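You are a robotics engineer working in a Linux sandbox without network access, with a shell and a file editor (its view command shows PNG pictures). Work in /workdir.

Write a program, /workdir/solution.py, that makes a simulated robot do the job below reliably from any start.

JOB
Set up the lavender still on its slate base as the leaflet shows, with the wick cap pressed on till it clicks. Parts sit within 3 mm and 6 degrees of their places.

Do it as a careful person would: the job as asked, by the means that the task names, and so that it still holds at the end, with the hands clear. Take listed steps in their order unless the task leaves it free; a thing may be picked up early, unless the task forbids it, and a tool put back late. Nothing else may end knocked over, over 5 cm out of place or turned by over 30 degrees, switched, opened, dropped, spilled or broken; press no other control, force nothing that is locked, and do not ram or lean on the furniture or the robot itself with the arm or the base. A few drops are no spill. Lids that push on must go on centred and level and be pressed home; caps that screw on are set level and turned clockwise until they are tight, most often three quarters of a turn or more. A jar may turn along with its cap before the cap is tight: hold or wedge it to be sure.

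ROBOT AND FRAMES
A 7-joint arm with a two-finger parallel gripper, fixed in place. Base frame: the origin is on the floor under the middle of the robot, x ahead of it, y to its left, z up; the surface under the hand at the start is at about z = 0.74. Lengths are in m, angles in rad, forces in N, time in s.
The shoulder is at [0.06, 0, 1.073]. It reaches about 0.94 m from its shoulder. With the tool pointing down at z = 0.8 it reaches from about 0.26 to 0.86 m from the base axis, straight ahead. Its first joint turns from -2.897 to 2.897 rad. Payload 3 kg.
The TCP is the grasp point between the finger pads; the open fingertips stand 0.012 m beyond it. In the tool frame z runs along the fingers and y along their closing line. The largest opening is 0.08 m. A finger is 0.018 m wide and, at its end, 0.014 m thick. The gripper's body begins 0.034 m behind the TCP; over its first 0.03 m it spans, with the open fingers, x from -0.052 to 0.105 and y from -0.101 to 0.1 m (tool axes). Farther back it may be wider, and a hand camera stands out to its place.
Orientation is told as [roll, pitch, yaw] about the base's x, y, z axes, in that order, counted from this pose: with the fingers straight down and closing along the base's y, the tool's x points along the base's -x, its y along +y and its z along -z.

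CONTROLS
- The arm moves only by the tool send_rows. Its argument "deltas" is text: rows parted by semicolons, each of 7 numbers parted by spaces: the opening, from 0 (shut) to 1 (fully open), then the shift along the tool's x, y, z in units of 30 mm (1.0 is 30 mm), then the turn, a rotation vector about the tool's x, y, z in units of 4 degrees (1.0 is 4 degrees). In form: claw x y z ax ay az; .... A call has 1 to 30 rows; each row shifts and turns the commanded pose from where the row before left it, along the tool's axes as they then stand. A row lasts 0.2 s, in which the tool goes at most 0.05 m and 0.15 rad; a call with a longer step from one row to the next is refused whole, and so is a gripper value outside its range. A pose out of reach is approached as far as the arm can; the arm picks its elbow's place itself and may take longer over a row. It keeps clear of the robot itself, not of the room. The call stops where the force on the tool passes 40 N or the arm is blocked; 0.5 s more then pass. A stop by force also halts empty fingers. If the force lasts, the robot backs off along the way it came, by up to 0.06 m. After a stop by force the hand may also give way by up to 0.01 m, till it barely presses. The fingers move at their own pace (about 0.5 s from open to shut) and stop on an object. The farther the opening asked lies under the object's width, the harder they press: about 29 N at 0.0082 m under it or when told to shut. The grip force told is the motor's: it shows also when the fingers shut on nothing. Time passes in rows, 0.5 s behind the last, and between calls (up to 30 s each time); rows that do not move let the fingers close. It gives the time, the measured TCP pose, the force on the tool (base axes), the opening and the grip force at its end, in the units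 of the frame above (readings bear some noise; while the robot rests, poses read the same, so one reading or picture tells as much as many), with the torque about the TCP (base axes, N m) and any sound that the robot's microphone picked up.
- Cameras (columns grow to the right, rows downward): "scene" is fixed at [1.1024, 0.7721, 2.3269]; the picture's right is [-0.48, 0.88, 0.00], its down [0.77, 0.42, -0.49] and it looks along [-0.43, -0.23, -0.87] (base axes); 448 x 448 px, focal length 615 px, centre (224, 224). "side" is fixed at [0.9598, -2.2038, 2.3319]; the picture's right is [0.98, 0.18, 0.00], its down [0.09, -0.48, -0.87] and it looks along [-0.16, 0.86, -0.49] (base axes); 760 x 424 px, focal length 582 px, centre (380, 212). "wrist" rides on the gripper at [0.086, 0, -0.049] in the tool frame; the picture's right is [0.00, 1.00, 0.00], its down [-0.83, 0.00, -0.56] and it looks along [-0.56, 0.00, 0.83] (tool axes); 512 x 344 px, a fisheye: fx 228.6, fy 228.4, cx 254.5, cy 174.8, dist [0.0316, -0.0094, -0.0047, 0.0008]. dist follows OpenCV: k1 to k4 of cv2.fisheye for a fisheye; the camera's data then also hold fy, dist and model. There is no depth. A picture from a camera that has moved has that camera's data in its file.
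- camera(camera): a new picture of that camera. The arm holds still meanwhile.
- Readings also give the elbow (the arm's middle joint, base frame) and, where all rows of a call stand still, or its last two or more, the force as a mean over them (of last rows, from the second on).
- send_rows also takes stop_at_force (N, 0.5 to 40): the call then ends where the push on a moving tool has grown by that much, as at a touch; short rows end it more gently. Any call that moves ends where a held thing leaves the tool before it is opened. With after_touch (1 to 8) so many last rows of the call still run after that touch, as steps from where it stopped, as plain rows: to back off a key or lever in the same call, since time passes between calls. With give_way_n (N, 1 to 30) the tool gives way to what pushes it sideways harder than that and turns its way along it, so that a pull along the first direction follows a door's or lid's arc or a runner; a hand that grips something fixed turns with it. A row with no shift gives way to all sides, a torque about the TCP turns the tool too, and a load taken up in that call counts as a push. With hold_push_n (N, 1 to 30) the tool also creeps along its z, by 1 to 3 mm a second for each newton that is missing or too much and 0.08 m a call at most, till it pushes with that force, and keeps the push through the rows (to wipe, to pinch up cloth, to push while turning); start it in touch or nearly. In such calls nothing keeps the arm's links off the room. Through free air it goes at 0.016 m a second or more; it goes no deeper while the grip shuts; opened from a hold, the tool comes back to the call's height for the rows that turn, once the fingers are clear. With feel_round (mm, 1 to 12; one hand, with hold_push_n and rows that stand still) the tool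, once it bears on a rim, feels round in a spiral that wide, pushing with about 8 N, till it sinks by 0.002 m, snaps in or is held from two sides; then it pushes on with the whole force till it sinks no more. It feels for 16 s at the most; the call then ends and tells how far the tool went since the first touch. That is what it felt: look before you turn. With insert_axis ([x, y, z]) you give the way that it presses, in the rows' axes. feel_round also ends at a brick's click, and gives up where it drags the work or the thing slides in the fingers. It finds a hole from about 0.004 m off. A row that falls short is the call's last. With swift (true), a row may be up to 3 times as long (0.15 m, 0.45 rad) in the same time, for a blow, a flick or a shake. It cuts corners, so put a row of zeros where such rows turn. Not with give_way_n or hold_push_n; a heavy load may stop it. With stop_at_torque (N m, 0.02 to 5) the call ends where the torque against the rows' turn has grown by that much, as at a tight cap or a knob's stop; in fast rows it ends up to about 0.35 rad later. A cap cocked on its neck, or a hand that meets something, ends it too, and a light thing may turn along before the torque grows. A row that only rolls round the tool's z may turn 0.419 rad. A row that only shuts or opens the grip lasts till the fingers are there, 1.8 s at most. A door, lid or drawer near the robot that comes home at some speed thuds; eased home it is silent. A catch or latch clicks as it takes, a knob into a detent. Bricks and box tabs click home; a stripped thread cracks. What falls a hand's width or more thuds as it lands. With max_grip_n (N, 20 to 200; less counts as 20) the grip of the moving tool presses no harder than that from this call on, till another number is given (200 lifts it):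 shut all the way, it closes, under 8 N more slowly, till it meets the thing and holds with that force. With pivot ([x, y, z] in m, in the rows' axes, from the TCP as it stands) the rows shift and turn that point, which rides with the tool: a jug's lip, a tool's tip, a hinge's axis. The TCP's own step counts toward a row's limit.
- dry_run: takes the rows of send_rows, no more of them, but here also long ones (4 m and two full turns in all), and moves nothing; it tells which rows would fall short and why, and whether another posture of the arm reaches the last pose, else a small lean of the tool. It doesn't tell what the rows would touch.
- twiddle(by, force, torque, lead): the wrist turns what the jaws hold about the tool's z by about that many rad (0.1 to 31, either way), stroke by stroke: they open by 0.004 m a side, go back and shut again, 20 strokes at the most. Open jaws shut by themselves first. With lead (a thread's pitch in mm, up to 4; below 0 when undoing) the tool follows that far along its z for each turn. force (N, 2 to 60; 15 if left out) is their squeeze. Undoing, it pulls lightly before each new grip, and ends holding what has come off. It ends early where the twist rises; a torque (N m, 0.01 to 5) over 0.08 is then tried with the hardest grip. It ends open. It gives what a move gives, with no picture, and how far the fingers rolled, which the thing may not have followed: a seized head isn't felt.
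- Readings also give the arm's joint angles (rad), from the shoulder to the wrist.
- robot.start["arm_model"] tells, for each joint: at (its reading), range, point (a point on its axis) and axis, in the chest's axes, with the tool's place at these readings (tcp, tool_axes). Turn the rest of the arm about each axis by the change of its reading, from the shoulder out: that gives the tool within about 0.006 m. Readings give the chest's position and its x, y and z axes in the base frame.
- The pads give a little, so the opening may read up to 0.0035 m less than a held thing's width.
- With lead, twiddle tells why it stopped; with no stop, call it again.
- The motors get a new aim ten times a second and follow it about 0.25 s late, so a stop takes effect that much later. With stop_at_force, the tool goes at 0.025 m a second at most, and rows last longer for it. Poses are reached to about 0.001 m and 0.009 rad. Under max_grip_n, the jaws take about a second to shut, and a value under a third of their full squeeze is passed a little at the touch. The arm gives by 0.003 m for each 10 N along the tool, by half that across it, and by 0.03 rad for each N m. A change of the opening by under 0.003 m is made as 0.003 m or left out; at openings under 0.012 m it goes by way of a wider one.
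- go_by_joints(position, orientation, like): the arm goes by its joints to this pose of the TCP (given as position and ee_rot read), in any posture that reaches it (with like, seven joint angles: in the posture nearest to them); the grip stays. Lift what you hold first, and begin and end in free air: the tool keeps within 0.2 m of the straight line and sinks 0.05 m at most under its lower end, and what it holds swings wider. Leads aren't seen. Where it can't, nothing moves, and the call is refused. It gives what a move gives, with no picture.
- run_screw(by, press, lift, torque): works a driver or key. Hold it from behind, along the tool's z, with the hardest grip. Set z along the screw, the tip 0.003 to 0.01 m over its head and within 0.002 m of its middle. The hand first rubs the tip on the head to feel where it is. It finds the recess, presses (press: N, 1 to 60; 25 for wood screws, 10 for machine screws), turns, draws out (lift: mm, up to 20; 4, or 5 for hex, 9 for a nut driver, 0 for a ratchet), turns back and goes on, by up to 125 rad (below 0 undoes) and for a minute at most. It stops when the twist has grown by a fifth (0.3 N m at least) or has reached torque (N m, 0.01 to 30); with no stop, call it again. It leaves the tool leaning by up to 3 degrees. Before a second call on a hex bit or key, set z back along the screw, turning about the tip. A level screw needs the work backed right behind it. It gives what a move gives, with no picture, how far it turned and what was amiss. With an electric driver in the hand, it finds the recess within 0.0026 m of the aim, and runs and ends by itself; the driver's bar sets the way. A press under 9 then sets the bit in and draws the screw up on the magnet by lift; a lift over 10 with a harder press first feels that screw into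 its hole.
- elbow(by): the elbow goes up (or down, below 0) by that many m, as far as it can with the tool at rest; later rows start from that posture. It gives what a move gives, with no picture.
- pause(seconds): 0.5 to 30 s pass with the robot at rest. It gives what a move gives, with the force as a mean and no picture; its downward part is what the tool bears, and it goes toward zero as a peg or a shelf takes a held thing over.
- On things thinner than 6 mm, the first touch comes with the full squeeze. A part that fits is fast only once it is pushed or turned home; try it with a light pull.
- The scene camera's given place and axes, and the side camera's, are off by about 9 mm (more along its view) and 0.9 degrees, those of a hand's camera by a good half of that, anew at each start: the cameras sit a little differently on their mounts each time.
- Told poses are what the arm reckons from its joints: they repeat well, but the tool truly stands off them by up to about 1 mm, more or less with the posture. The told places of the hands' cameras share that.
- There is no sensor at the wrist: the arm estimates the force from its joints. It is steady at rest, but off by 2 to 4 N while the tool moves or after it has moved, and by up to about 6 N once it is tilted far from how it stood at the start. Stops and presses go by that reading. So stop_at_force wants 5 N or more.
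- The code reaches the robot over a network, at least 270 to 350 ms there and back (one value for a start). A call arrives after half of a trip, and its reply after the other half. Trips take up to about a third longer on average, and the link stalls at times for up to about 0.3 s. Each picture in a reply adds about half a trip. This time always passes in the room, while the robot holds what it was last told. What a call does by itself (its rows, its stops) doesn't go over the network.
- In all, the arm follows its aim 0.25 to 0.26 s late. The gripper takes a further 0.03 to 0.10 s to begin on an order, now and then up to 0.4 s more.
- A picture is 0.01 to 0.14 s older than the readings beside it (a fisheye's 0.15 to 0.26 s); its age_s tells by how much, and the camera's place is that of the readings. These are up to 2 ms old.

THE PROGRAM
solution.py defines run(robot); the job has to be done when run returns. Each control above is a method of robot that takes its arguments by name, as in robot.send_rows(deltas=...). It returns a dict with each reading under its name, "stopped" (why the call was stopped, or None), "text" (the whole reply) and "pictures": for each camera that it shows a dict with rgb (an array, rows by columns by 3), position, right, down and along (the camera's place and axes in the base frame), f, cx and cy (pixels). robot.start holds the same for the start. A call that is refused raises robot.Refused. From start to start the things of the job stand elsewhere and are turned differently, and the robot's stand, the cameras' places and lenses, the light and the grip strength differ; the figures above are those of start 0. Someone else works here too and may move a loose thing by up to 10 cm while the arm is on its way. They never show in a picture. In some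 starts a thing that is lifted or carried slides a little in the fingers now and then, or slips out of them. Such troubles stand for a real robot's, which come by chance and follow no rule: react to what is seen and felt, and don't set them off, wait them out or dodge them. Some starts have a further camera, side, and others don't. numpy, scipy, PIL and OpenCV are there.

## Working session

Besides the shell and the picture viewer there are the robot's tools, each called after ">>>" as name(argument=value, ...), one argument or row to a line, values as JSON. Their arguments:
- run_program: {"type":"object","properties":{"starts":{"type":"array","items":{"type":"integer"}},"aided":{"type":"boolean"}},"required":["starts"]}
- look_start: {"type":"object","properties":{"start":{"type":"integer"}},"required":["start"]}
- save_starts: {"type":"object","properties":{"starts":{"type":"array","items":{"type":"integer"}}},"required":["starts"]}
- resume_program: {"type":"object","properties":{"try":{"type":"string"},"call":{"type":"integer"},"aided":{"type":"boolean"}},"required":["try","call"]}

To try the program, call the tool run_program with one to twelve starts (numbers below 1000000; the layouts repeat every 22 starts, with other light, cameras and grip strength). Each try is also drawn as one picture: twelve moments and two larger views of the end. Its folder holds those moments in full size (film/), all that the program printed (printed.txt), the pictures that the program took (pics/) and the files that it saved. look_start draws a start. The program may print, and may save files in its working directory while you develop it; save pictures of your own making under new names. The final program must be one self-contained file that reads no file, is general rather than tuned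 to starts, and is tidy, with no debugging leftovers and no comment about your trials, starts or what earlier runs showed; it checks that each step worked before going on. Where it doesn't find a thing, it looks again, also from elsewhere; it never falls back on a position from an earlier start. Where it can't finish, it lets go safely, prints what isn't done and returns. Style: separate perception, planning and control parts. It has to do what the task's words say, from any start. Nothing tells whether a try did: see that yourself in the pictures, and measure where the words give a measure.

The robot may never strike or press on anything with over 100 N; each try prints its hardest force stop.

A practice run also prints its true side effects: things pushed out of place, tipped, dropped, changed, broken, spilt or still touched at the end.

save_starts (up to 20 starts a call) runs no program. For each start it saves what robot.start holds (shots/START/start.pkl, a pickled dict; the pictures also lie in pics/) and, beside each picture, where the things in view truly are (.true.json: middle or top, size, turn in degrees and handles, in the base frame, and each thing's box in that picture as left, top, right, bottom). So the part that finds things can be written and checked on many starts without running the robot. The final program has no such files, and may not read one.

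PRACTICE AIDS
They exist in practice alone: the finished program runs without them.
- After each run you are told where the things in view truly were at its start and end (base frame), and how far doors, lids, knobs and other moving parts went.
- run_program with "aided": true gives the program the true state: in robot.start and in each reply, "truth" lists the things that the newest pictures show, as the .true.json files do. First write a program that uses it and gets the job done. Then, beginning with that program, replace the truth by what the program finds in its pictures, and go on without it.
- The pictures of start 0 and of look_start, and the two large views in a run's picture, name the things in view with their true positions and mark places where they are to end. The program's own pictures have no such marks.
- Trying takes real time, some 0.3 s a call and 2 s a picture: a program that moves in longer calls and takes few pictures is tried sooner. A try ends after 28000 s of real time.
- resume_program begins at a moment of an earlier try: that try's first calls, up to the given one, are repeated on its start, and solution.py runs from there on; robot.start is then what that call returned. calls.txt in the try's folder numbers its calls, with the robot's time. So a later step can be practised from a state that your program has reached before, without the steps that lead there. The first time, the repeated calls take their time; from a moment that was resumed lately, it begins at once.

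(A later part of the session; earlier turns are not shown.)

>>> run_program(
  starts=[9,6,14,2,7,8,13,15],
  aided=true,
)

```text
start 9: the program ran to its end; ended at 1859 s after 729 calls; force stops 0; side effects: none; picture: runs/016_start9/film.png
truly, at the start (base frame, m): slate base middle [0.436, 0.577, 0.751], turned -43.0 degrees; iron leg middle [0.089, 0.66, 0.785], turned -52.0 degrees; iron leg middle [0.113, 0.629, 0.785], turned -52.0 degrees; iron leg middle [0.138, 0.597, 0.785], turned -52.0 degrees; iron leg middle [0.123, 0.687, 0.785], turned -52.0 degrees; iron leg middle [0.148, 0.656, 0.785], turned -52.0 degrees; iron leg middle [0.173, 0.624, 0.785], turned -52.0 degrees; trivet ring middle [0.496, 0.74, 0.747], turned 41.0 degrees; trivet ring middle [0.202, 0.761, 0.747], turned 151.0 degrees; spirit burner middle [0.227, 0.508, 0.755], turned -38.0 degrees; small beaker middle [0.255, 0.597, 0.761], turned -131.0 degrees; copper boiler middle [0.595, 0.39, 0.777], turned -51.0 degrees; copper column middle [0.361, 0.417, 0.766], turned 90.0 degrees; lavender cartridge middle [0.587, 0.6, 0.753], turned 43.0 degrees; onion head middle [0.452, 0.322, 0.77], turned -23.0 degrees; cooling bucket middle [0.745, 0.213, 0.775], turned 49.0 degrees
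truly, at the end (base frame, m): slate base middle [0.436, 0.577, 0.751], turned -43.0 degrees; iron leg middle [0.396, 0.581, 0.783], turned -72.0 degrees; iron leg middle [0.442, 0.538, 0.783], turned -59.0 degrees; iron leg middle [0.503, 0.481, 0.783], turned -84.0 degrees; iron leg middle [0.337, 0.637, 0.783], turned -72.0 degrees; iron leg middle [0.415, 0.661, 0.783], turned -72.0 degrees; iron leg middle [0.521, 0.562, 0.783], turned -71.0 degrees; trivet ring middle [0.491, 0.531, 0.815], turned -43.0 degrees; trivet ring middle [0.38, 0.628, 0.815], turned 77.0 degrees; spirit burner middle [0.383, 0.626, 0.773], turned -57.0 degrees; small beaker middle [0.488, 0.528, 0.779], turned -151.0 degrees; copper boiler middle [0.383, 0.628, 0.851], turned -23.0 degrees; copper column middle [0.361, 0.417, 0.766], turned 90.0 degrees; lavender cartridge middle [0.26, 0.521, 0.753], turned 3.0 degrees; onion head middle [0.452, 0.322, 0.77], turned -23.0 degrees; cooling bucket middle [0.787, 0.318, 0.791], turned 124.0 degrees
drops ['BUCKET']
At the flame ring: a part slipped out of the fingers.
At the bucket: a part slipped out of the fingers.
Stopped: the bucket has been tried often enough.
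Not done: bucket, column, coil, cartridge, head, pipe.

start 6: the program ran to its end; ended at 1055 s after 495 calls; force stops 0; side effects: none; picture: runs/016_start6/film.png
truly, at the start (base frame, m): slate base middle [0.469, 0.501, 0.751], turned -48.0 degrees; iron leg middle [0.22, 0.534, 0.785], turned -59.0 degrees; trivet ring middle [0.265, 0.671, 0.747], turned -47.0 degrees; trivet ring middle [0.039, 0.756, 0.747], turned 45.0 degrees; spirit burner middle [0.233, 0.45, 0.755], turned -125.0 degrees; small beaker middle [0.286, 0.489, 0.761], turned 162.0 degrees; copper boiler middle [0.642, 0.297, 0.777], turned 75.0 degrees; copper column middle [0.396, 0.378, 0.766], turned 114.0 degrees; lavender cartridge middle [0.412, 0.27, 0.753], turned -108.0 degrees; onion head middle [0.54, 0.19, 0.77], turned 132.0 degrees; cooling bucket middle [0.609, 0.096, 0.775], turned -161.0 degrees; cooling coil middle [0.774, 0.213, 0.783], turned -114.0 degrees; swan neck pipe middle [0.442, 0.827, 0.807], turned -71.0 degrees; wick cap middle [0.32, 0.34, 0.752], turned 84.0 degrees
truly, at the end (base frame, m): slate base middle [0.469, 0.501, 0.751], turned -48.0 degrees; iron leg middle [0.471, 0.462, 0.783], turned -94.0 degrees; trivet ring middle [0.423, 0.557, 0.815], turned -48.0 degrees; trivet ring middle [0.52, 0.449, 0.815], turned -47.0 degrees; spirit burner middle [0.42, 0.555, 0.773], turned -149.0 degrees; small beaker middle [0.517, 0.445, 0.779], turned -107.0 degrees; copper boiler middle [0.42, 0.555, 0.851], turned 99.0 degrees; copper column middle [0.421, 0.554, 0.905], turned 127.0 degrees; lavender cartridge middle [0.421, 0.555, 0.906], turned -65.0 degrees; onion head middle [0.421, 0.555, 0.952], turned 172.0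 degrees; cooling bucket middle [0.519, 0.447, 0.849], turned -125.0 degrees; cooling coil middle [0.519, 0.447, 0.869], turned -48.0 degrees; swan neck pipe middle [0.469, 0.501, 0.953], turned -48.0 degrees; wick cap middle [0.42, 0.555, 0.793], turned 97.0 degrees
drops ['LEG', 'RING']
At the beaker: a part slipped out of the fingers.
At the flame ring: a part slipped out of the fingers.
The still is set up.

start 14: the program ran to its end; ended at 3274 s after 1280 calls; force stops 0; side effects: none; picture: runs/016_start14/film.png
truly, at the start (base frame, m): slate base middle [0.437, 0.458, 0.751], turned -49.0 degrees; iron leg middle [0.084, 0.571, 0.785], turned -47.0 degrees; iron leg middle [0.111, 0.541, 0.785], turned -47.0 degrees; iron leg middle [0.138, 0.512, 0.785], turned -47.0 degrees; iron leg middle [0.116, 0.6, 0.785], turned -47.0 degrees; iron leg middle [0.143, 0.571, 0.785], turned -47.0 degrees; iron leg middle [0.17, 0.542, 0.785], turned -47.0 degrees; trivet ring middle [0.25, 0.6, 0.747], turned -49.0 degrees; trivet ring middle [0.044, 0.811, 0.747], turned 104.0 degrees; spirit burner middle [0.268, 0.309, 0.755], turned 96.0 degrees; small beaker middle [0.329, 0.387, 0.761], turned -30.0 degrees; copper boiler middle [0.626, 0.298, 0.777], turned 61.0 degrees; copper column middle [0.465, 0.242, 0.766], turned -101.0 degrees; lavender cartridge middle [0.362, 0.296, 0.753], turned -71.0 degrees; onion head middle [0.536, 0.134, 0.77], turned -35.0 degrees; cooling bucket middle [0.678, 0.006, 0.775], turned -46.0 degrees
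truly, at the end (base frame, m): slate base middle [0.437, 0.458, 0.751], turned -49.0 degrees; iron leg middle [0.399, 0.465, 0.783], turned -78.0 degrees; iron leg middle [0.521, 0.435, 0.783], turned -96.0 degrees; iron leg middle [0.439, 0.419, 0.783], turned -84.0 degrees; iron leg middle [0.344, 0.528, 0.783], turned -72.0 degrees; iron leg middle [0.425, 0.544, 0.783], turned -72.0 degrees; iron leg middle [0.171, 0.542, 0.785], turned -47.0 degrees; trivet ring middle [0.25, 0.6, 0.747], turned -49.0 degrees; trivet ring middle [0.044, 0.811, 0.747], turned 104.0 degrees; spirit burner middle [0.389, 0.512, 0.773], turned 94.0 degrees; small beaker middle [0.483, 0.402, 0.779], turned -42.0 degrees; copper boiler middle [0.626, 0.298, 0.777], turned 61.0 degrees; copper column middle [0.465, 0.242, 0.766], turned -101.0 degrees; lavender cartridge middle [0.362, 0.296, 0.753], turned -71.0 degrees; onion head middle [0.536, 0.134, 0.77], turned -35.0 degrees; cooling bucket middle [0.239, 0.402, 0.775], turned 24.0 degrees
drops ['BURNER', 'LEG', 'COLUMN', 'PIPE']
At the burner: a part slipped out of the fingers.
At the leg 4: a part slipped out of the fingers.
At the leg 6: the leg 6 is missing.
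At the leg 6: the leg 6 is missing.
At the leg 6: the leg 6 is missing.
At the leg 6: the leg 6 is missing.
At the leg 6: the leg 6 is missing.
At the leg 6: a part isn't where it was.
At the leg 6: the leg 6 is missing.
At the leg 6: the leg 6 is missing.
At the leg 6: the leg 6 is missing.
At the leg 6: the leg 6 is missing.
Stopped: the leg 6 has been tried often enough.
Not done: leg 6, flame ring, drop ring, boiler, bucket, column, coil, cartridge, head, pipe.

start 2: the program ran to its end; ended at 2387 s after 987 calls; force stops 0; side effects: none; picture: runs/016_start2/film.png
truly, at the start (base frame, m): slate base middle [0.498, 0.524, 0.751], turned 135.0 degrees; iron leg middle [0.14, 0.471, 0.785], turned -47.0 degrees; iron leg middle [0.167, 0.441, 0.785], turned -47.0 degrees; iron leg middle [0.145, 0.53, 0.785], turned -47.0 degrees; iron leg middle [0.172, 0.501, 0.785], turned -47.0 degrees; iron leg middle [0.2, 0.471, 0.785], turned -47.0 degrees; trivet ring middle [0.234, 0.637, 0.747], turned -57.0 degrees; trivet ring middle [0.082, 0.762, 0.747], turned -152.0 degrees; spirit burner middle [0.387, 0.174, 0.755], turned 110.0 degrees; small beaker middle [0.523, 0.281, 0.761], turned -23.0 degrees; copper boiler middle [0.701, 0.353, 0.777], turned 163.0 degrees; copper column middle [0.474, 0.217, 0.766], turned 44.0 degrees; lavender cartridge middle [0.349, 0.473, 0.753], turned -66.0 degrees; onion head middle [0.533, 0.059, 0.77], turned -35.0 degrees; cooling bucket middle [0.665, 0.023, 0.775], turned 134.0 degrees; cooling coil middle [0.795, 0.197, 0.783], turned 95.0 degrees
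truly, at the end (base frame, m): slate base middle [0.498, 0.524, 0.751], turned 135.0 degrees; iron leg middle [0.538, 0.518, 0.783], turned -80.0 degrees; iron leg middle [0.494, 0.563, 0.783], turned -56.0 degrees; iron leg middle [0.435, 0.621, 0.783], turned -68.0 degrees; iron leg middle [0.516, 0.438, 0.783], turned -80.0 degrees; iron leg middle [0.596, 0.46, 0.783], turned -3.0 degrees; iron leg middle [0.413, 0.54, 0.783], turned -56.0 degrees; trivet ring middle [0.553, 0.472, 0.815], turned -105.0 degrees; trivet ring middle [0.445, 0.573, 0.815], turned 135.0 degrees; spirit burner middle [0.549, 0.473, 0.773], turned 124.0 degrees; small beaker middle [0.446, 0.575, 0.779], turned -3.0 degrees; copper boiler middle [0.814, 0.311, 0.794], turned -59.0 degrees; copper column middle [0.474, 0.217, 0.766], turned 44.0 degrees; lavender cartridge middle [0.349, 0.473, 0.753], turned -66.0 degrees; onion head middle [0.533, 0.059, 0.77], turned -35.0 degrees; cooling bucket middle [0.665, 0.023, 0.775], turned 134.0 degrees
drops ['BEAKER', 'LEG', 'BOILER', 'HEAD']
At the beaker: a part slipped out of the fingers.
At the leg 2: a part slipped out of the fingers.
At the leg 2: a part isn't where it was.
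At the boiler: a part slipped out of the fingers.
At the boiler: the boiler is missing.
At the boiler: the boiler is missing.
At the boiler: the boiler is missing.
At the boiler: the boiler is missing.
At the boiler: the boiler is missing.
At the boiler: the boiler is missing.
At the boiler: the boiler is missing.
Stopped: the boiler has been tried often enough.
Not done: boiler, bucket, column, coil, cartridge, head, pipe.

start 7: the program ran to its end; ended at 1133 s after 484 calls; force stops 0; side effects: none; picture: runs/016_start7/film.png
truly, at the start (base frame, m): slate base middle [0.432, 0.409, 0.751], turned -48.0 degrees; iron leg middle [0.105, 0.544, 0.785], turned -57.0 degrees; iron leg middle [0.127, 0.51, 0.785], turned -57.0 degrees; iron leg middle [0.148, 0.477, 0.785], turned -57.0 degrees; iron leg middle [0.142, 0.568, 0.785], turned -57.0 degrees; iron leg middle [0.164, 0.534, 0.785], turned -57.0 degrees; iron leg middle [0.185, 0.5, 0.785], turned -57.0 degrees; trivet ring middle [0.236, 0.631, 0.747], turned -52.0 degrees; trivet ring middle [0.106, 0.744, 0.747], turned -155.0 degrees; spirit burner middle [0.346, 0.334, 0.755], turned -51.0 degrees; small beaker middle [0.281, 0.313, 0.761], turned -147.0 degrees; copper boiler middle [0.632, 0.24, 0.777], turned -42.0 degrees; copper column middle [0.489, 0.172, 0.766], turned 72.0 degrees; lavender cartridge middle [0.417, 0.248, 0.753], turned -109.0 degrees; onion head middle [0.615, 0.45, 0.77], turned -54.0 degrees; cooling bucket middle [0.576, 0.103, 0.775], turned 38.0 degrees
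truly, at the end (base frame, m): slate base middle [0.432, 0.409, 0.751], turned -48.0 degrees; iron leg middle [0.105, 0.544, 0.785], turned -57.0 degrees; iron leg middle [0.127, 0.51, 0.785], turned -57.0 degrees; iron leg middle [0.148, 0.477, 0.785], turned -57.0 degrees; iron leg middle [0.142, 0.568, 0.785], turned -57.0 degrees; iron leg middle [0.164, 0.534, 0.785], turned -57.0 degrees; iron leg middle [0.185, 0.5, 0.785], turned -57.0 degrees; trivet ring middle [0.236, 0.631, 0.747], turned -52.0 degrees; trivet ring middle [0.106, 0.744, 0.747], turned -155.0 degrees; spirit burner middle [0.384, 0.462, 0.773], turned -39.0 degrees; small beaker middle [0.481, 0.356, 0.779], turned -159.0 degrees; copper boiler middle [0.632, 0.24, 0.777], turned -42.0 degrees; copper column middle [0.489, 0.172, 0.766], turned 72.0 degrees; lavender cartridge middle [0.417, 0.248, 0.753], turned -109.0 degrees; onion head middle [0.615, 0.45, 0.77], turned -54.0 degrees; cooling bucket middle [0.576, 0.103, 0.775], turned 38.0 degrees
drops ['CAP', 'RING', 'COIL', 'CARTRIDGE', 'PIPE']
At the burner: a part isn't where it was.
At the wick cap: a part slipped out of the fingers.
Stopped: the wick cap has been tried often enough.
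Not done: wick cap, leg 1, leg 2, leg 3, leg 4, leg 5, leg 6, flame ring, drop ring, boiler, bucket, column, coil, cartridge, head, pipe.

start 8: the program ran to its end; ended at 929 s after 359 calls; force stops 0; side effects: none; picture: runs/016_start8/film.png
truly, at the start (base frame, m): slate base middle [0.444, 0.536, 0.751], turned 68.0 degrees; iron leg middle [0.002, 0.543, 0.785], turned -42.0 degrees; iron leg middle [0.032, 0.516, 0.785], turned -42.0 degrees; iron leg middle [0.061, 0.489, 0.785], turned -42.0 degrees; iron leg middle [0.031, 0.575, 0.785], turned -42.0 degrees; iron leg middle [0.061, 0.549, 0.785], turned -42.0 degrees; iron leg middle [0.091, 0.522, 0.785], turned -42.0 degrees; trivet ring middle [0.164, 0.608, 0.747], turned -147.0 degrees; trivet ring middle [-0.017, 0.776, 0.747], turned 5.0 degrees; spirit burner middle [0.164, 0.423, 0.755], turned -115.0 degrees; small beaker middle [0.256, 0.346, 0.761], turned 138.0 degrees; copper boiler middle [0.564, 0.269, 0.777], turned 91.0 degrees; copper column middle [0.321, 0.22, 0.766], turned -55.0 degrees; lavender cartridge middle [0.333, 0.313, 0.753], turned -125.0 degrees; onion head middle [0.428, 0.181, 0.77], turned 130.0 degrees; cooling bucket middle [0.621, 0.009, 0.775], turned 106.0 degrees
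truly, at the end (base frame, m): slate base middle [0.444, 0.536, 0.751], turned 68.0 degrees; trivet ring middle [0.164, 0.608, 0.747], turned -147.0 degrees; trivet ring middle [-0.017, 0.776, 0.747], turned 5.0 degrees; spirit burner middle [0.416, 0.469, 0.773], turned 178.0 degrees; small beaker middle [0.472, 0.604, 0.781], turned 53.0 degrees; copper boiler middle [0.564, 0.269, 0.777], turned 91.0 degrees; copper column middle [0.321, 0.22, 0.766], turned -55.0 degrees; lavender cartridge middle [0.333, 0.313, 0.753], turned -125.0 degrees; cooling bucket middle [0.621, 0.009, 0.775], turned 106.0 degrees; cooling coil middle [0.688, 0.182, 0.783], turned -155.0 degrees; swan neck pipe middle [0.231, 0.759, 0.807], turned -71.0 degrees; wick cap middle [0.266, 0.412, 0.752], turned -136.0 degrees; pipe holder middle [0.231, 0.759, 0.788], turned -71.0 degrees; leg holder middle [0.046, 0.532, 0.75], turned -42.0 degrees
drops ['BURNER', 'BEAKER', 'BUCKET', 'HEAD']
At the burner: a part slipped out of the fingers.
At the beaker: a part slipped out of the fingers.
At the beaker: a part slipped out of the fingers.
At the beaker: a part slipped out of the fingers.
At the beaker: there is no clear route.
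At the beaker: there is no clear route.
At the beaker: there is no clear route.
At the beaker: there is no clear route.
At the beaker: there is no clear route.
Stopped: the beaker has been tried often enough.
Not done: beaker, wick cap, leg 1, leg 2, leg 3, leg 4, leg 5, leg 6, flame ring, drop ring, boiler, bucket, column, coil, cartridge, head, pipe.

start 13: the program ran to its end; ended at 2206 s after 910 calls; force stops 0; side effects: none; picture: runs/016_start13/film.png
truly, at the start (base frame, m): slate base middle [0.516, 0.375, 0.751], turned -45.0 degrees; iron leg middle [0.16, 0.461, 0.785], turned -46.0 degrees; iron leg middle [0.188, 0.432, 0.785], turned -46.0 degrees; iron leg middle [0.215, 0.403, 0.785], turned -46.0 degrees; iron leg middle [0.192, 0.492, 0.785], turned -46.0 degrees; iron leg middle [0.219, 0.463, 0.785], turned -46.0 degrees; iron leg middle [0.247, 0.434, 0.785], turned -46.0 degrees; trivet ring middle [0.331, 0.535, 0.747], turned -56.0 degrees; trivet ring middle [0.161, 0.679, 0.747], turned 153.0 degrees; spirit burner middle [0.385, 0.315, 0.755], turned -19.0 degrees; small beaker middle [0.685, 0.445, 0.761], turned -35.0 degrees; copper boiler middle [0.641, 0.185, 0.777], turned -49.0 degrees; copper column middle [0.54, 0.138, 0.766], turned -41.0 degrees; lavender cartridge middle [0.758, 0.239, 0.753], turned 131.0 degrees; onion head middle [0.616, 0.051, 0.77], turned -35.0 degrees; cooling bucket middle [0.801, -0.086, 0.775], turned -43.0 degrees
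truly, at the end (base frame, m): slate base middle [0.516, 0.375, 0.751], turned -45.0 degrees; iron leg middle [0.579, 0.277, 0.783], turned -91.0 degrees; iron leg middle [0.498, 0.46, 0.783], turned -79.0 degrees; iron leg middle [0.601, 0.357, 0.783], turned -64.0 degrees; trivet ring middle [0.467, 0.429, 0.815], turned -45.0 degrees; trivet ring middle [0.565, 0.324, 0.815], turned 75.0 degrees; spirit burner middle [0.465, 0.426, 0.773], turned -16.0 degrees; small beaker middle [0.568, 0.324, 0.779], turned -32.0 degrees; copper boiler middle [0.465, 0.427, 0.851], turned -19.0 degrees; copper column middle [0.308, 0.354, 0.768], turned -55.0 degrees; lavender cartridge middle [0.701, 0.182, 0.753], turned 126.0 degrees; onion head middle [0.616, 0.051, 0.77], turned -35.0 degrees; cooling bucket middle [0.568, 0.324, 0.849], turned -2.0 degrees; cooling coil middle [0.32, 0.561, 0.783], turned 161.0 degrees; swan neck pipe middle [0.449, 0.64, 0.807], turned -57.0 degrees; leaflet middle [0.932, 0.283, 0.873], turned -49.0 degrees
drops ['LEG', 'BOILER', 'COLUMN', 'CARTRIDGE', 'PIPE']
At the flame ring: a part slipped out of the fingers.
At the boiler: a part slipped out of the fingers.
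At the boiler: a part slipped out of the fingers.
At the column: a part slipped out of the fingers.
At the column: a part slipped out of the fingers.
At the column: a part slipped out of the fingers.
Stopped: the column has been tried often enough.
Not done: column, coil, cartridge, head, pipe.

start 15: the program ran to its end; ended at 1302 s after 578 calls; force stops 0; side effects: none; picture: runs/016_start15/film.png
truly, at the start (base frame, m): slate base middle [0.521, 0.59, 0.751], turned -118.0 degrees; iron leg middle [0.081, 0.559, 0.785], turned -61.0 degrees; iron leg middle [0.101, 0.524, 0.785], turned -61.0 degrees; iron leg middle [0.121, 0.489, 0.785], turned -61.0 degrees; iron leg middle [0.12, 0.581, 0.785], turned -61.0 degrees; iron leg middle [0.139, 0.546, 0.785], turned -61.0 degrees; iron leg middle [0.159, 0.511, 0.785], turned -61.0 degrees; trivet ring middle [0.245, 0.62, 0.747], turned -30.0 degrees; trivet ring middle [0.043, 0.737, 0.747], turned 88.0 degrees; spirit burner middle [0.337, 0.269, 0.755], turned 131.0 degrees; small beaker middle [0.353, 0.342, 0.761], turned 122.0 degrees; copper boiler middle [0.59, 0.251, 0.777], turned -45.0 degrees; copper column middle [0.693, 0.137, 0.766], turned 98.0 degrees; lavender cartridge middle [0.507, 0.342, 0.753], turned -79.0 degrees; onion head middle [0.428, 0.227, 0.77], turned -73.0 degrees; cooling bucket middle [0.557, 0.083, 0.775], turned 36.0 degrees
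truly, at the end (base frame, m): slate base middle [0.521, 0.59, 0.751], turned -118.0 degrees; iron leg middle [0.514, 0.628, 0.783], turned -96.0 degrees; iron leg middle [0.529, 0.504, 0.783], turned -95.0 degrees; iron leg middle [0.485, 0.573, 0.783], turned -93.0 degrees; iron leg middle [0.552, 0.702, 0.783], turned 158.0 degrees; iron leg middle [0.596, 0.631, 0.783], turned -154.0 degrees; iron leg middle [0.447, 0.5, 0.783], turned -173.0 degrees; trivet ring middle [0.487, 0.529, 0.815], turned 2.0 degrees; trivet ring middle [0.554, 0.658, 0.815], turned 2.0 degrees; spirit burner middle [0.554, 0.654, 0.773], turned 25.0 degrees; small beaker middle [0.487, 0.525, 0.779], turned 124.0 degrees; copper boiler middle [0.555, 0.654, 0.851], turned 41.0 degrees; copper column middle [0.555, 0.653, 0.905], turned -175.0 degrees; lavender cartridge middle [0.554, 0.653, 0.906], turned -162.0 degrees; onion head middle [0.555, 0.654, 0.952], turned 157.0 degrees; cooling bucket middle [0.487, 0.525, 0.849], turned 76.0 degrees
drops ['CAP', 'LEG', 'BUCKET', 'COIL']
At the wick cap: a part slipped out of the fingers.
At the leg 1: a part slipped out of the fingers.
At the bucket: a part slipped out of the fingers.
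At the coil: a part slipped out of the fingers.
The still is set up.
```

```bash
cd /workdir/runs; cat ../dev/lg.sh; cat ../dev/m1.py; cat ../dev/logs.py; grep -n "drop \|trouble" 016_start9/log.txt | cut -c1-200
```

```text
# usage: lg.sh run first last
grep -n -v -E "^   |^slate|^state|^round|^shut|^cal|^before" /workdir/runs/$1/log.txt | sed -e 's/seated_shown/s/; s/free_shown/f/; s/ held=[^k]*kept/ kept/; s/ was=[^q]*quality/ q/; s/\.0\([],]\)/\1/g; s/, /,/g' | sed -n "$2,$3p" | cut -c1-${4:-190}
from logs import *
run=sys.argv[1];L,P=loadlog(run)
idx=[int(a) for a in sys.argv[2:]]
mont([lab(P[i]['picture']['rgb'],f"{i} {P[i]['tag']}") for i in idx],3)
from tools import *
import glob
TN={'burner':'spirit burner','beaker':'small beaker','wick cap':'wick cap','flame ring':'trivet ring','drop ring':'trivet ring','boiler':'copper boiler','bucket':'cooling bucket','column':'copper column','coil':'cooling coil','cartridge':'lavender cartridge','head':'onion head','pipe':'swan neck pipe',**{f'leg {i}':'iron leg' for i in range(1,7)}}
def loadlog(run):
    f=open(f'/workdir/runs/{run}/log.pkl','rb');L=[]
    try:
        while True:
            e=pickle.load(f);L+=e if isinstance(e,list) else [e]
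    except (EOFError,pickle.UnpicklingError): pass
    P=[e for e in L if e['kind']=='pic']
    return L,P
def mkview(e,P=None,table=None):
    v=View(e['picture'],e['tool'],e['opening'],P[-1]['mount'] if P else e['mount']);v.raw=e
    if table is None and P: table=P[-1].get('table')
    if table is not None: v.odds=colour_odds(v,table)
    return v
def notes(L,kind): return [e for e in L if e['kind']==kind]
def pic(P,tag,n=-1): return [e for e in P if e['tag']==tag][n]

def pics(P,tag,step=None): return [e for e in P if e['tag']==tag and step in (None,e.get('step'))]
def mkscene(e):
    sc=Scene(leaflet_steps());S={s.name:s for s in sc.steps};un=lambda l:[Body(getattr(sol,n),f) for n,f in l]
    sc.slate=Body(SLATE,e['slate']);sc.fixtures=un(e['fixtures']);sc.loose=un(e['loose']);sc.placed={k:Body(S[k].shape,f) for k,f in e['placed'].items()};sc.ground=e['ground'];return sc
def nudged(b,c): return b.moved(c).frame
377:trouble [flame ring] what=a part slipped out of the fingers tool=[238.4, 718.9, 864.5]/[50.7, -172.7, 0.5]
378:before placed 9 missing ['drop ring'] 
438:look [drop ring] body=[498.3, 737.5, 740.3]/[0.0, 0.0, 40.7] was=[498.7, 737.3, 740.3]/[0.0, 0.0, 40.6] quality=0.813 grip=[46.5, 8.2, 17.8]/[-107.4, -128.0, -15.1] cost=3.82 to=drop ring
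445:shut [drop ring] held=[-6.0, -46.9, 16.6]/[107.5, 127.6, 15.4] shown=0.285
449:load [drop ring] held=[-6.0, -47.2, 16.6]/[107.5, 127.6, 15.4] kept=0.391 merit=0.732 slid=[0.6, -0.1, 0.0]/[-1.1, -0.2, 2.7] most=5.51
450:slate [drop ring] slate=[436.0, 576.8, 740.3]/[0.0, 0.0, -43.5] was=[436.0, 576.6, 740.3]/[0.0, 0.0, -43.5] shown=0.966
455:sunk [drop ring] proud=0.000748 miss=[0.1, 0.9, 0.0]
461:slate [drop ring] slate=[435.9, 577.0, 740.3]/[0.0, 0.0, -43.5] was=[436.0, 576.6, 740.3]/[0.0, 0.0, -43.5] shown=0.953
462:measure [drop ring] off=[-0.4, 0.9, 0.1]/[0.0, 0.1, -119.8] shown=0.878 misfit=0.319
508:drop [bucket] name=BUCKET at=[697.4, 307.1, 852.2]/[0.0, -0.1, -64.8] k=4 n=17
510:trouble [bucket] what=a part slipped out of the fingers tool=[718.2, 262.5, 912.4]/[39.4, -175.6, -0.3]
```

View /workdir/runs/016_start9/film.png

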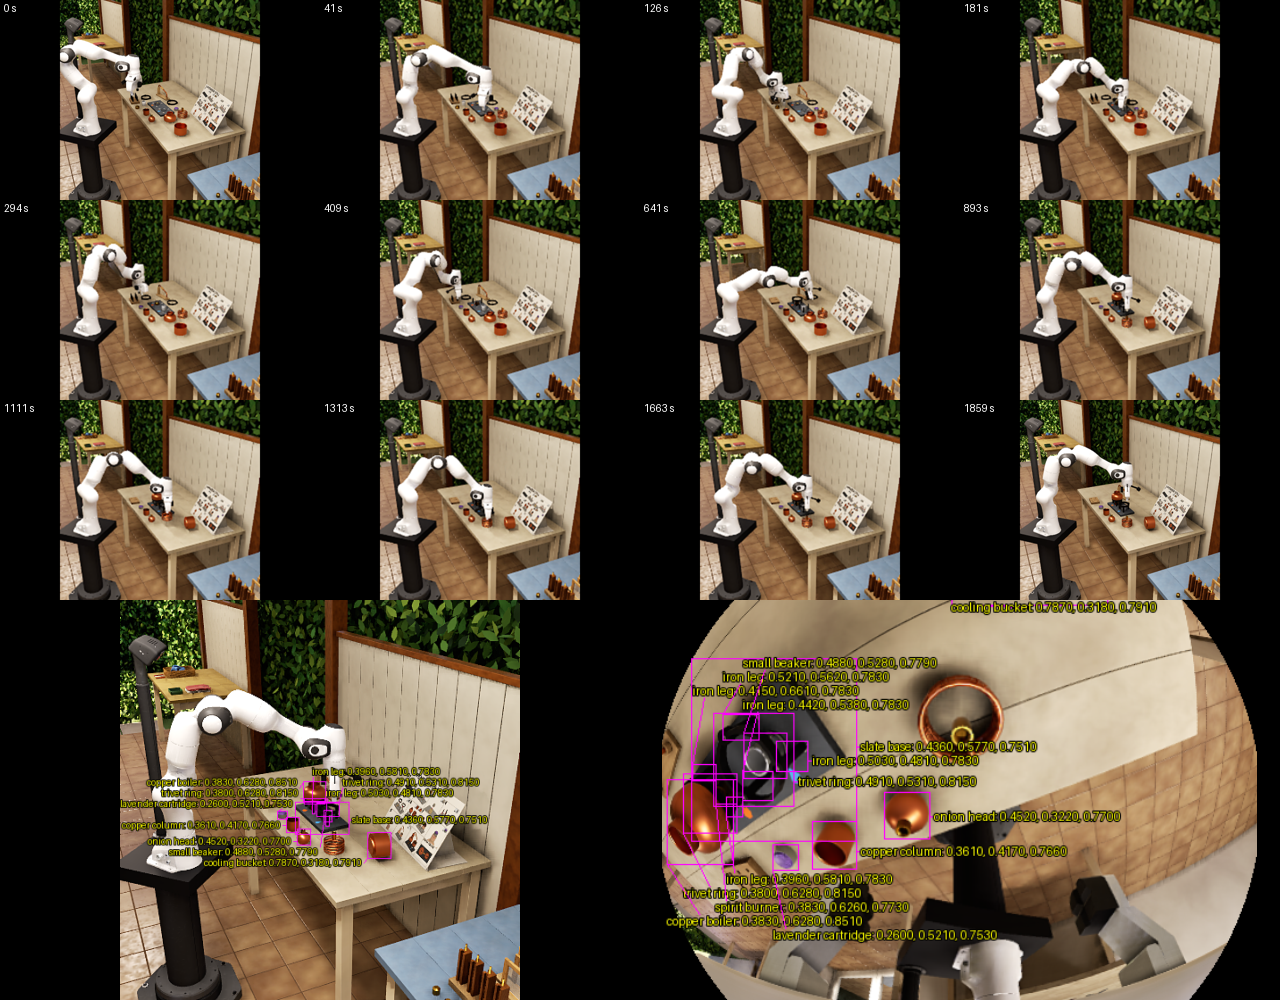

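```bash
cd /workdir/runs; grep -n -v -E "^   |^slate|^state|^round|^shut|^cal|^before" 016_start9/log.txt | awk -F: '$1>505' | sed -e 's/seated_shown/s/; s/free_shown/f/; s/ held=[^k]*kept/ kept/; s/ was=[^q]*quality/ q/; s/\.0\([],]\)/\1/g; s/, /,/g' | head -50 | cut -c1-200
```

```text
508:drop [bucket] name=BUCKET at=[697.4,307.1,852.2]/[0,-0.1,-64.8] k=4 n=17
510:trouble [bucket] what=a part slipped out of the fingers tool=[718.2,262.5,912.4]/[39.4,-175.6,-0.3]
526:stray [bucket] shape=BUCKET body=[760.1,299.3,790]/[-19.1,89,34.1] quality=0.613 middle=[718.2,262.5,912.4]
527:scene placed 12 missing ['bucket'] 
542:stray [bucket] shape=BUCKET body=[758.1,297.9,791.3]/[-26.4,87.2,26.4] quality=0.715 middle=[789.2,318.7,790.4]
543:scene placed 12 missing [] BUCKET[0.787,0.317,0.791]t90
550:look [bucket] body=[677.1,496.3,740.3]/[-0,-0,-133.2] q=0.742 grip=[0,0,77]/[142.8,109.6,0] cost=0.413 to=None
554:look [bucket] body=[677.2,496.3,740.3]/[-0,-0,-133.3] q=0.727 grip=[0,0,77]/[178.5,-23.5,0] cost=0.39 to=None
565:load [bucket] kept=0.826 merit=0.826 slid=[-0.2,0.2,-0]/[0,-0,-0.6] most=0.704
570:sunk [bucket] proud=-0.335 miss=[-0.3,-0.2,-0.3]
584:stray [bucket] shape=COIL body=[599.2,299.7,740.3]/[-0,-0,-139.9] quality=0.716 middle=[600,300,740.3]
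585:scene placed 12 missing [] BUCKET[0.787,0.317,0.791]t90
593:look [bucket] body=[599.5,300.1,740.3]/[-0,-0,-139.4] q=0.754 grip=[0,0,77]/[178.5,-23.5,0] cost=0.00149 to=None
604:load [bucket] kept=0.821 merit=0.821 slid=[0,0.2,0.1]/[0.1,-0.1,0.3] most=0.432
609:sunk [bucket] proud=-0.132 miss=[0.7,-0.4,-0.1]
624:stray [bucket] shape=COIL body=[600,299.5,740.3]/[-0,-0,-140.6] quality=0.678 middle=[600,300,740.3]
625:scene placed 12 missing [] BUCKET[0.787,0.317,0.791]t90
633:look [bucket] body=[600.1,299.9,740.3]/[-0,-0,-140.5] q=0.752 grip=[0,0,77]/[178.5,-23.5,0] cost=0.00193 to=None
644:load [bucket] kept=0.814 merit=0.814 slid=[-0.2,0.1,0.1]/[0.2,-0,-0.1] most=0.352
649:sunk [bucket] proud=0.107 miss=[0.1,0.8,0.1]
664:stray [bucket] shape=COIL body=[599.9,300.5,740.3]/[-0,-0,-140.3] quality=0.708 middle=[600,300,740.3]
665:scene placed 12 missing [] BUCKET[0.787,0.317,0.791]t90
673:look [bucket] body=[599.8,301,740.3]/[-0,-0,-139.7] q=0.754 grip=[0,0,77]/[178.5,-23.5,0] cost=0.0017 to=None
684:load [bucket] kept=0.809 merit=0.809 slid=[-0.3,0.2,0.1]/[0,-0,0.3] most=0.596
689:sunk [bucket] proud=-0.138 miss=[-0.5,0.1,-0.1]
703:stray [bucket] shape=COIL body=[599.7,300.2,740.3]/[-0,-0,-140.7] quality=0.707 middle=[600,300,740.3]
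704:scene placed 12 missing [] BUCKET[0.787,0.317,0.791]t90
713:look [bucket] body=[600,300.6,740.3]/[-0,-0,-140.9] q=0.735 grip=[0,0,77]/[178.5,-23.5,0] cost=0.00207 to=None
724:load [bucket] kept=0.822 merit=0.822 slid=[-0.1,-0,-0]/[0.1,-0,-0.2] most=0.293
729:sunk [bucket] proud=0.119 miss=[0.6,0.1,0.1]
743:stray [bucket] shape=COIL body=[600.2,299.5,740.3]/[-0,-0,-140.1] quality=0.699 middle=[600,300,740.3]
744:scene placed 12 missing [] BUCKET[0.787,0.317,0.791]t90
753:look [bucket] body=[600.5,299.8,740.3]/[-0,-0,-140.2] q=0.793 grip=[0,0,77]/[178.5,-23.5,0] cost=0.00148 to=None
764:load [bucket] kept=0.822 merit=0.822 slid=[-0,0.4,-0]/[0.1,-0.1,-0] most=0.389
769:sunk [bucket] proud=-0.00315 miss=[0.9,-0.4,-0]
784:stray [bucket] shape=COIL body=[600.2,299.7,740.3]/[-0,-0,-140.5] quality=0.716 middle=[600,300,740.3]
785:scene placed 12 missing [] BUCKET[0.787,0.317,0.791]t90
793:look [bucket] body=[600.2,299.6,740.3]/[-0,-0,-140.2] q=0.785 grip=[0,0,77]/[178.5,-23.5,0] cost=0.00179 to=None
804:load [bucket] kept=0.822 merit=0.822 slid=[-0.2,0.2,0]/[0.1,-0.1,-0.1] most=0.369
809:sunk [bucket] proud=-0.0143 miss=[0.7,0.8,-0]
824:stray [bucket] shape=COIL body=[600.4,300.4,740.3]/[-0,-0,-140.4] quality=0.708 middle=[600,300,740.3]
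825:scene placed 12 missing [] BUCKET[0.787,0.317,0.791]t90
833:look [bucket] body=[600.7,300.7,740.3]/[-0,-0,-140.4] q=0.745 grip=[0,0,77]/[178.5,-23.5,0] cost=0.00178 to=None
844:load [bucket] kept=0.823 merit=0.823 slid=[-0.1,0.2,-0.1]/[0.3,0.1,-0.1] most=0.305
849:sunk [bucket] proud=-0.441 miss=[-0.1,0.6,-0.4]
864:stray [bucket] shape=COIL body=[599.7,300.3,740.3]/[-0,-0,-141.5] quality=0.699 middle=[600,300,740.3]
865:scene placed 12 missing [] BUCKET[0.787,0.317,0.791]t90
873:look [bucket] body=[599.9,300.6,740.3]/[-0,-0,-140.9] q=0.742 grip=[0,0,77]/[178.5,-23.5,0] cost=0.0028 to=None
884:load [bucket] kept=0.837 merit=0.837 slid=[-0.1,0.7,-0.1]/[0.3,-0.1,0.2] most=0.771
889:sunk [bucket] proud=-0.132 miss=[0.2,-0.4,-0.1]
```

```bash
cd /workdir/runs; cat > ../dev/lg2.sh <<'EOF'
# usage: lg2.sh run firstline count [width]
grep -n -v -E "^   |^slate|^state|^round|^shut|^cal|^before" /workdir/runs/$1/log.txt | awk -F: -v a=$2 '$1>=a' | sed -e 's/seated_shown/s/; s/free_shown/f/; s/ held=[^k]*kept/ kept/; s/ was=[^q]*quality/ q/; s/\.0\([],]\)/\1/g; s/, /,/g; s/quality/q/' | head -$3 | cut -c1-${4:-170}
EOF
for s in 14 2 7 8 13; do echo == $s; grep -n -E "^drop |^trouble" 016_start$s/log.txt | cut -c1-130; done
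```

```text
== 14
153:drop [burner] name=BURNER at=[269.0, 308.6, 826.7]/[0.1, -0.0, 59.9] k=0 n=12
155:trouble [burner] what=a part slipped out of the fingers tool=[269.3, 308.8, 847.9]/[87.0, -149.6, 6.0]
381:drop [leg 4] name=LEG at=[171.3, 541.8, 861.5]/[-0.5, 0.0, 35.9] k=1 n=19
383:trouble [leg 4] what=a part slipped out of the fingers tool=[171.0, 542.3, 916.8]/[-55.8, 170.7, -0.7]
491:trouble [leg 6] what=the leg 6 is missing tool=[439.4, 419.0, 862.6]/[-19.8, -178.9, 0.7]
639:trouble [leg 6] what=the leg 6 is missing tool=[175.0, 561.0, 900.8]/[147.2, 103.5, 0.3]
707:trouble [leg 6] what=the leg 6 is missing tool=[17.2, 873.5, 900.0]/[-117.4, -107.0, -22.7]
794:trouble [leg 6] what=the leg 6 is missing tool=[165.1, 564.4, 900.4]/[146.5, 104.4, 0.2]
905:trouble [leg 6] what=the leg 6 is missing tool=[866.4, -125.4, 900.9]/[175.6, -26.2, 26.7]
1052:trouble [leg 6] what=a part isn't where it was tool=[661.6, 159.7, 803.1]/[156.2, -39.2, 56.7]
1142:trouble [leg 6] what=the leg 6 is missing tool=[18.4, 873.3, 900.5]/[-117.4, -106.7, -23.2]
1246:trouble [leg 6] what=the leg 6 is missing tool=[679.0, 42.8, 1049.8]/[6.1, -179.9, -0.2]
1398:trouble [leg 6] what=the leg 6 is missing tool=[873.7, -117.7, 900.3]/[177.6, -25.5, 13.6]
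1497:trouble [leg 6] what=the leg 6 is missing tool=[171.9, 568.3, 899.9]/[-146.9, -103.9, -0.1]
== 2
93:drop [beaker] name=BEAKER at=[515.3, 387.5, 799.5]/[-0.0, -0.0, 21.9] k=3 n=13
95:trouble [beaker] what=a part slipped out of the fingers tool=[514.1, 388.2, 826.7]/[33.7, -176.8, 0.5]
232:drop [leg 2] name=LEG at=[396.1, 521.2, 841.1]/[-0.0, -0.0, -18.1] k=8 n=20
234:trouble [leg 2] what=a part slipped out of the fingers tool=[396.2, 520.4, 895.8]/[-28.5, -177.4, 0.4]
299:trouble [leg 2] what=a part isn't where it was tool=[635.4, 212.5, 815.7]/[60.7, -169.0, -0.6]
565:drop [boiler] name=BOILER at=[650.1, 402.0, 854.0]/[-0.1, -0.0, 29.3] k=3 n=11
567:trouble [boiler] what=a part slipped out of the fingers tool=[650.6, 402.2, 927.2]/[-45.8, 173.9, 0.1]
649:trouble [boiler] what=the boiler is missing tool=[862.1, 271.6, 902.1]/[-173.4, -16.2, -25.8]
714:trouble [boiler] what=the boiler is missing tool=[677.8, -43.3, 1049.8]/[67.6, 166.8, -0.2]
811:trouble [boiler] what=the boiler is missing tool=[793.9, 385.8, 901.6]/[-170.6, -29.4, -24.6]
895:trouble [boiler] what=the boiler is missing tool=[863.8, 287.2, 902.0]/[-168.8, -17.0, -37.5]
956:trouble [boiler] what=the boiler is missing tool=[781.7, 305.7, 902.4]/[-175.8, -22.6, -12.8]
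1021:trouble [boiler] what=the boiler is missing tool=[857.0, 294.6, 901.8]/[-172.8, -18.2, -25.5]
1085:trouble [boiler] what=the boiler is missing tool=[793.3, 269.1, 902.0]/[-178.9, -18.6, -0.2]
== 7
53:trouble [burner] what=a part isn't where it was tool=[346.2, 332.8, 822.5]/[70.3, -157.6, 4.7]
145:drop [wick cap] name=CAP at=[326.0, 452.7, 813.1]/[0.0, -0.0, 67.1] k=4 n=10
147:trouble [wick cap] what=a part slipped out of the fingers tool=[326.6, 451.7, 829.6]/[95.5, -144.0, 6.9]
== 8
64:drop [burner] name=BURNER at=[325.3, 468.8, 794.5]/[0.0, -0.0, 76.9] k=5 n=12
66:trouble [burner] what=a part slipped out of the fingers tool=[325.0, 468.7, 815.3]/[108.3, -135.8, 7.8]
128:drop [beaker] name=BEAKER at=[332.6, 448.3, 829.6]/[0.0, -0.0, 58.3] k=4 n=15
130:trouble [beaker] what=a part slipped out of the fingers tool=[333.3, 448.8, 859.7]/[83.9, -151.3, 6.1]
173:drop [beaker] name=HEAD at=[352.1, 453.2, 830.4]/[0.0, -0.0, 50.8] k=10 n=19
175:trouble [beaker] what=a part slipped out of the fingers tool=[351.9, 452.4, 892.8]/[73.6, -156.2, 5.0]
292:trouble [beaker] what=a part slipped out of the fingers tool=[98.1, 649.3, 890.6]/[-146.0, -84.4, -48.2]
371:trouble [beaker] what=there is no clear route tool=[216.4, 413.6, 899.1]/[-155.1, -91.3, 0.2]
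389:trouble [beaker] what=there is no clear route tool=[216.3, 413.7, 899.6]/[154.8, 91.9, 0.0]
407:trouble [beaker] what=there is no clear route tool=[216.4, 414.5, 899.8]/[-154.9, -91.6, 0.2]
425:trouble [beaker] what=there is no clear route tool=[216.5, 414.3, 900.3]/[-154.8, -91.7, -0.2]
443:trouble [beaker] what=there is no clear route tool=[216.5, 414.6, 900.1]/[155.2, 91.1, 0.0]
== 13
392:trouble [flame ring] what=a part slipped out of the fingers tool=[324.7, 579.2, 800.1]/[6.7, -179.8, 0.0]
486:drop [boiler] name=BOILER at=[610.3, 247.2, 851.8]/[0.0, 0.0, 30.2] k=3 n=14
488:trouble [boiler] what=a part slipped out of the fingers tool=[609.6, 247.1, 926.1]/[-46.7, 173.6, 0.1]
558:trouble [boiler] what=a part slipped out of the fingers tool=[667.0, 270.2, 925.9]/[-45.8, 174.0, -0.2]
690:drop [column] name=COLUMN at=[481.9, 393.3, 917.8]/[-0.0, -0.0, 36.0] k=11 n=16
692:trouble [column] what=a part slipped out of the fingers tool=[481.5, 393.3, 958.7]/[55.5, -171.1, 0.3]
824:drop [column] name=CARTRIDGE at=[775.5, 234.1, 795.5]/[0.0, 0.0, 41.8] k=1 n=10
826:trouble [column] what=a part slipped out of the fingers tool=[775.6, 234.3, 822.1]/[-61.3, 161.0, 4.2]
1117:trouble [column] what=a part slipped out of the fingers tool=[699.9, 180.4, 796.0]/[31.5, -177.0, 0.4]
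```

```bash
cd /workdir/runs; echo == 14; sh ../dev/lg2.sh 016_start14 375 36; echo == 2; sh ../dev/lg2.sh 016_start2 230 22;  sh ../dev/lg2.sh 016_start2 565 18
```

```text
== 14
381:drop [leg 4] name=LEG at=[171.3,541.8,861.5]/[-0.5,0,35.9] k=1 n=19
383:trouble [leg 4] what=a part slipped out of the fingers tool=[171,542.3,916.8]/[-55.8,170.7,-0.7]
396:inspect [leg 4] name=leg 2 s=0.773 f=0.824 off=0.574 part=[0.2,1.7,0]/[-0,-0,72]
397:stray [leg 4] shape=LEG body=[162.4,540.9,765.8]/[-2,90,2] q=0.194 middle=[171,542.3,916.8]
398:scene placed 6 missing ['leg 6'] 
426:stray [leg 4] shape=LEG body=[176.5,508.5,765.8]/[-75.2,65.2,75.2] q=0.217 middle=[400,400]
427:scene placed 6 missing ['leg 6'] 
434:look [leg 4] body=[110.5,541.3,749.8]/[0,0,0] q=0.788 grip=[0,0,55]/[0,180,0] cost=0.0687 to=leg 4
445:load [leg 4] kept=0.703 merit=0.703 slid=[-0,0.4,-0.3]/[0.8,0.3,-0] most=0.665
451:sunk [leg 4] proud=0.163 miss=[0,0.5,0.2]
458:measure [leg 4] off=[-0.3,1,-0]/[0,-0,120] shown=0.777 misfit=0.358
464:look [leg 5] body=[138.6,511.9,749.8]/[0,0,0] q=0.815 grip=[0,0,55]/[0,180,0] cost=0.136 to=leg 5
475:load [leg 5] kept=0.625 merit=0.625 slid=[-0.1,0.4,-0.4]/[0,0.4,-0] most=0.487
481:sunk [leg 5] proud=0.183 miss=[0.2,-0,0.2]
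488:measure [leg 5] off=[0.1,1.1,-0]/[0,-0,36] shown=0.781 misfit=0.375
491:trouble [leg 6] what=the leg 6 is missing tool=[439.4,419,862.6]/[-19.8,-178.9,0.7]
504:inspect [leg 6] name=leg 5 s=0.8 f=0.857 off=0.214 part=[-0.5,0.4,0.1]/[0,-0,36]
505:inspect [leg 6] name=leg 4 s=0.85 f=0.844 off=0.0413 part=[0.1,0,0]/[0,-0,120]
506:inspect [leg 6] name=leg 3 s=0.691 f=0.784 off=0.201 part=[-0.2,0.6,0]/[0,-0,120]
507:inspect [leg 6] name=leg 2 s=0.807 f=0.784 off=0.256 part=[-0.4,0.7,0]/[0,-0,72]
508:inspect [leg 6] name=leg 1 s=0.779 f=0.843 off=0.268 part=[-0.8,0.1,0]/[0,0,108]
509:inspect [leg 6] name=wick cap s=0.83 f=0.837 off=0.159 part=[0.4,-0.2,0.1]/[0,-0,180]
510:inspect [leg 6] name=beaker s=0.835 f=0.874 off=0.594 part=[-0,-1.8,0.1]/[0,-0,96]
511:stray [leg 6] shape=LEG body=[576.6,339.7,747.8]/[-16.7,88.9,16.7] q=0.408 middle=[439.4,419,862.6]
512:scene placed 8 missing ['leg 6'] 
527:inspect [leg 6] name=leg 4 s=0.814 f=0.858 off=0.268 part=[-0.2,-0.8,0]/[0,-0,120]
528:inspect [leg 6] name=beaker s=0.924 f=0.882 off=0.831 part=[-0.5,-2.4,0.1]/[0,-0,95.9]
529:stray [leg 6] shape=LEG body=[674,351.5,733.4]/[113.9,-14.2,-137] q=0.343 middle=[610.2,352.8,747.8]
530:scene placed 8 missing ['leg 6'] 
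542:inspect [leg 6] name=leg 5 s=0.768 f=0.818 off=0.439 part=[-1.3,0.4,0.1]/[0,-0,36]
543:inspect [leg 6] name=leg 4 s=0.931 f=0.915 off=0.145 part=[-0.4,-0.1,0.1]/[0,0,119.9]
544:inspect [leg 6] name=beaker s=0.87 f=0.873 off=0.676 part=[-0.6,-1.9,0.1]/[0,-0,96]
545:stray [leg 6] shape=LEG body=[562.8,164.9,747.8]/[-123.2,8.5,123.2] q=0.247 middle=[452.1,270.7,747.8]
546:scene placed 8 missing ['leg 6'] 
560:stray [leg 6] shape=LEG body=[713.6,68.7,763.4]/[143.3,29.4,-83.8] q=0.327 middle=[527.1,169.9,747.8]
561:scene placed 8 missing ['leg 6'] 
== 2
232:drop [leg 2] name=LEG at=[396.1,521.2,841.1]/[-0,-0,-18.1] k=8 n=20
234:trouble [leg 2] what=a part slipped out of the fingers tool=[396.2,520.4,895.8]/[-28.5,-177.4,0.4]
247:inspect [leg 2] name=leg 1 s=0.974 f=0.974 off=0.324 part=[-1,0.2,0]/[-0,0,-84]
248:inspect [leg 2] name=wick cap s=0.944 f=0.937 off=0.357 part=[0.9,-0.6,0]/[-0,-0,-96]
249:inspect [leg 2] name=beaker s=0.872 f=0.892 off=0.251 part=[0.6,0.5,0.1]/[0,-0,-84]
250:stray [leg 2] shape=LEG body=[453.7,521.1,767]/[-125.8,3.2,125.8] q=0.487 middle=[396.2,520.4,895.8]
251:scene placed 4 missing [] LEG[0.418,0.523,0.767]t90
258:look [leg 2] body=[453.3,514.2,767]/[-125.6,3.6,125.6] q=0.793 grip=[-7,0,55]/[0,90,0] cost=15.3 to=None
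269:load [leg 2] kept=0.779 merit=0.779 slid=[0.4,0.2,-0]/[-0,-0.6,0.3] most=0.567
274:sunk [leg 2] proud=0.0551 miss=[-0.2,0.8,0.1]
290:stray [leg 2] shape=LEG body=[592.8,177.4,749]/[-31,86.1,31] q=0.812 middle=[592.4,176.9,749]
291:scene placed 4 missing [] LEG[0.62,0.2,0.749]t90
298:look [leg 2] body=[618.4,157.5,749]/[-53.3,78.1,53.3] q=0.0036 grip=[-7,0,55]/[0,90,0] cost=13.5 to=None
299:trouble [leg 2] what=a part isn't where it was tool=[635.4,212.5,815.7]/[60.7,-169,-0.6]
315:stray [leg 2] shape=LEG body=[684.8,116.4,749]/[-91.1,52,91.1] q=0.737 middle=[620.5,200.4,749]
316:scene placed 4 missing [] LEG[0.667,0.147,0.749]t90
323:look [leg 2] body=[683.7,117.3,749]/[-91.1,52,91.1] q=0.748 grip=[-9.6,0,63]/[0,130,0] cost=8.52 to=leg 2
334:load [leg 2] kept=0.868 merit=0.868 slid=[-0.1,0.6,0.2]/[-0.1,-0.1,0.2] most=0.794
340:sunk [leg 2] proud=10.8 miss=[0.1,1,10.8]
342:load [leg 2] kept=0.789 merit=0.789 slid=[-0.1,0.7,0]/[-0.2,-0.1,1] most=1.63
344:pushed [leg 2] proud=10.5
348:load [leg 2] kept=0.906 merit=0.906 slid=[-0.1,0,-0]/[-0.2,-0.2,0.9] most=0.86
565:drop [boiler] name=BOILER at=[650.1,402,854]/[-0.1,-0,29.3] k=3 n=11
567:trouble [boiler] what=a part slipped out of the fingers tool=[650.6,402.2,927.2]/[-45.8,173.9,0.1]
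582:inspect [boiler] name=flame ring s=0.831 f=0.828 off=0.121 part=[-0,0.2,0.3]/[-0.2,0.1,119.9]
583:stray [boiler] shape=BOILER body=[788.4,307.2,808.4]/[-1.4,126,0.7] q=0.473 middle=[650.6,402.2,927.2]
584:scene placed 11 missing ['boiler'] 
600:stray [boiler] shape=BOILER body=[791.9,295.9,808.4]/[-41.5,120.5,21.2] q=0.342 middle=[818.3,307.9,786.6]
601:scene placed 11 missing ['boiler'] 
630:stray [boiler] shape=BOILER body=[782,306.2,808.4]/[4.6,125.9,-2.4] q=0.595 middle=[400,400]
631:scene placed 11 missing ['boiler'] 
645:stray [boiler] shape=BOILER body=[790.2,295.9,808.4]/[-39.8,120.9,20.3] q=0.35 middle=[909.6,287.2,779]
646:scene placed 11 missing ['boiler'] 
649:trouble [boiler] what=the boiler is missing tool=[862.1,271.6,902.1]/[-173.4,-16.2,-25.8]
665:stray [boiler] shape=BOILER body=[833.9,328.5,808.4]/[140.8,44.7,-71.7] q=0.367 middle=[862.1,271.6,902.1]
666:scene placed 11 missing ['boiler'] 
681:stray [boiler] shape=BOILER body=[793.2,293.8,808.4]/[-50.3,117.8,25.7] q=0.328 middle=[809.5,311.2,786.6]
682:scene placed 11 missing ['boiler'] 
710:stray [boiler] shape=BOILER body=[811.7,287,808.4]/[-108.9,83.4,55.5] q=0.567 middle=[400,400]
711:scene placed 11 missing ['boiler'] 
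```

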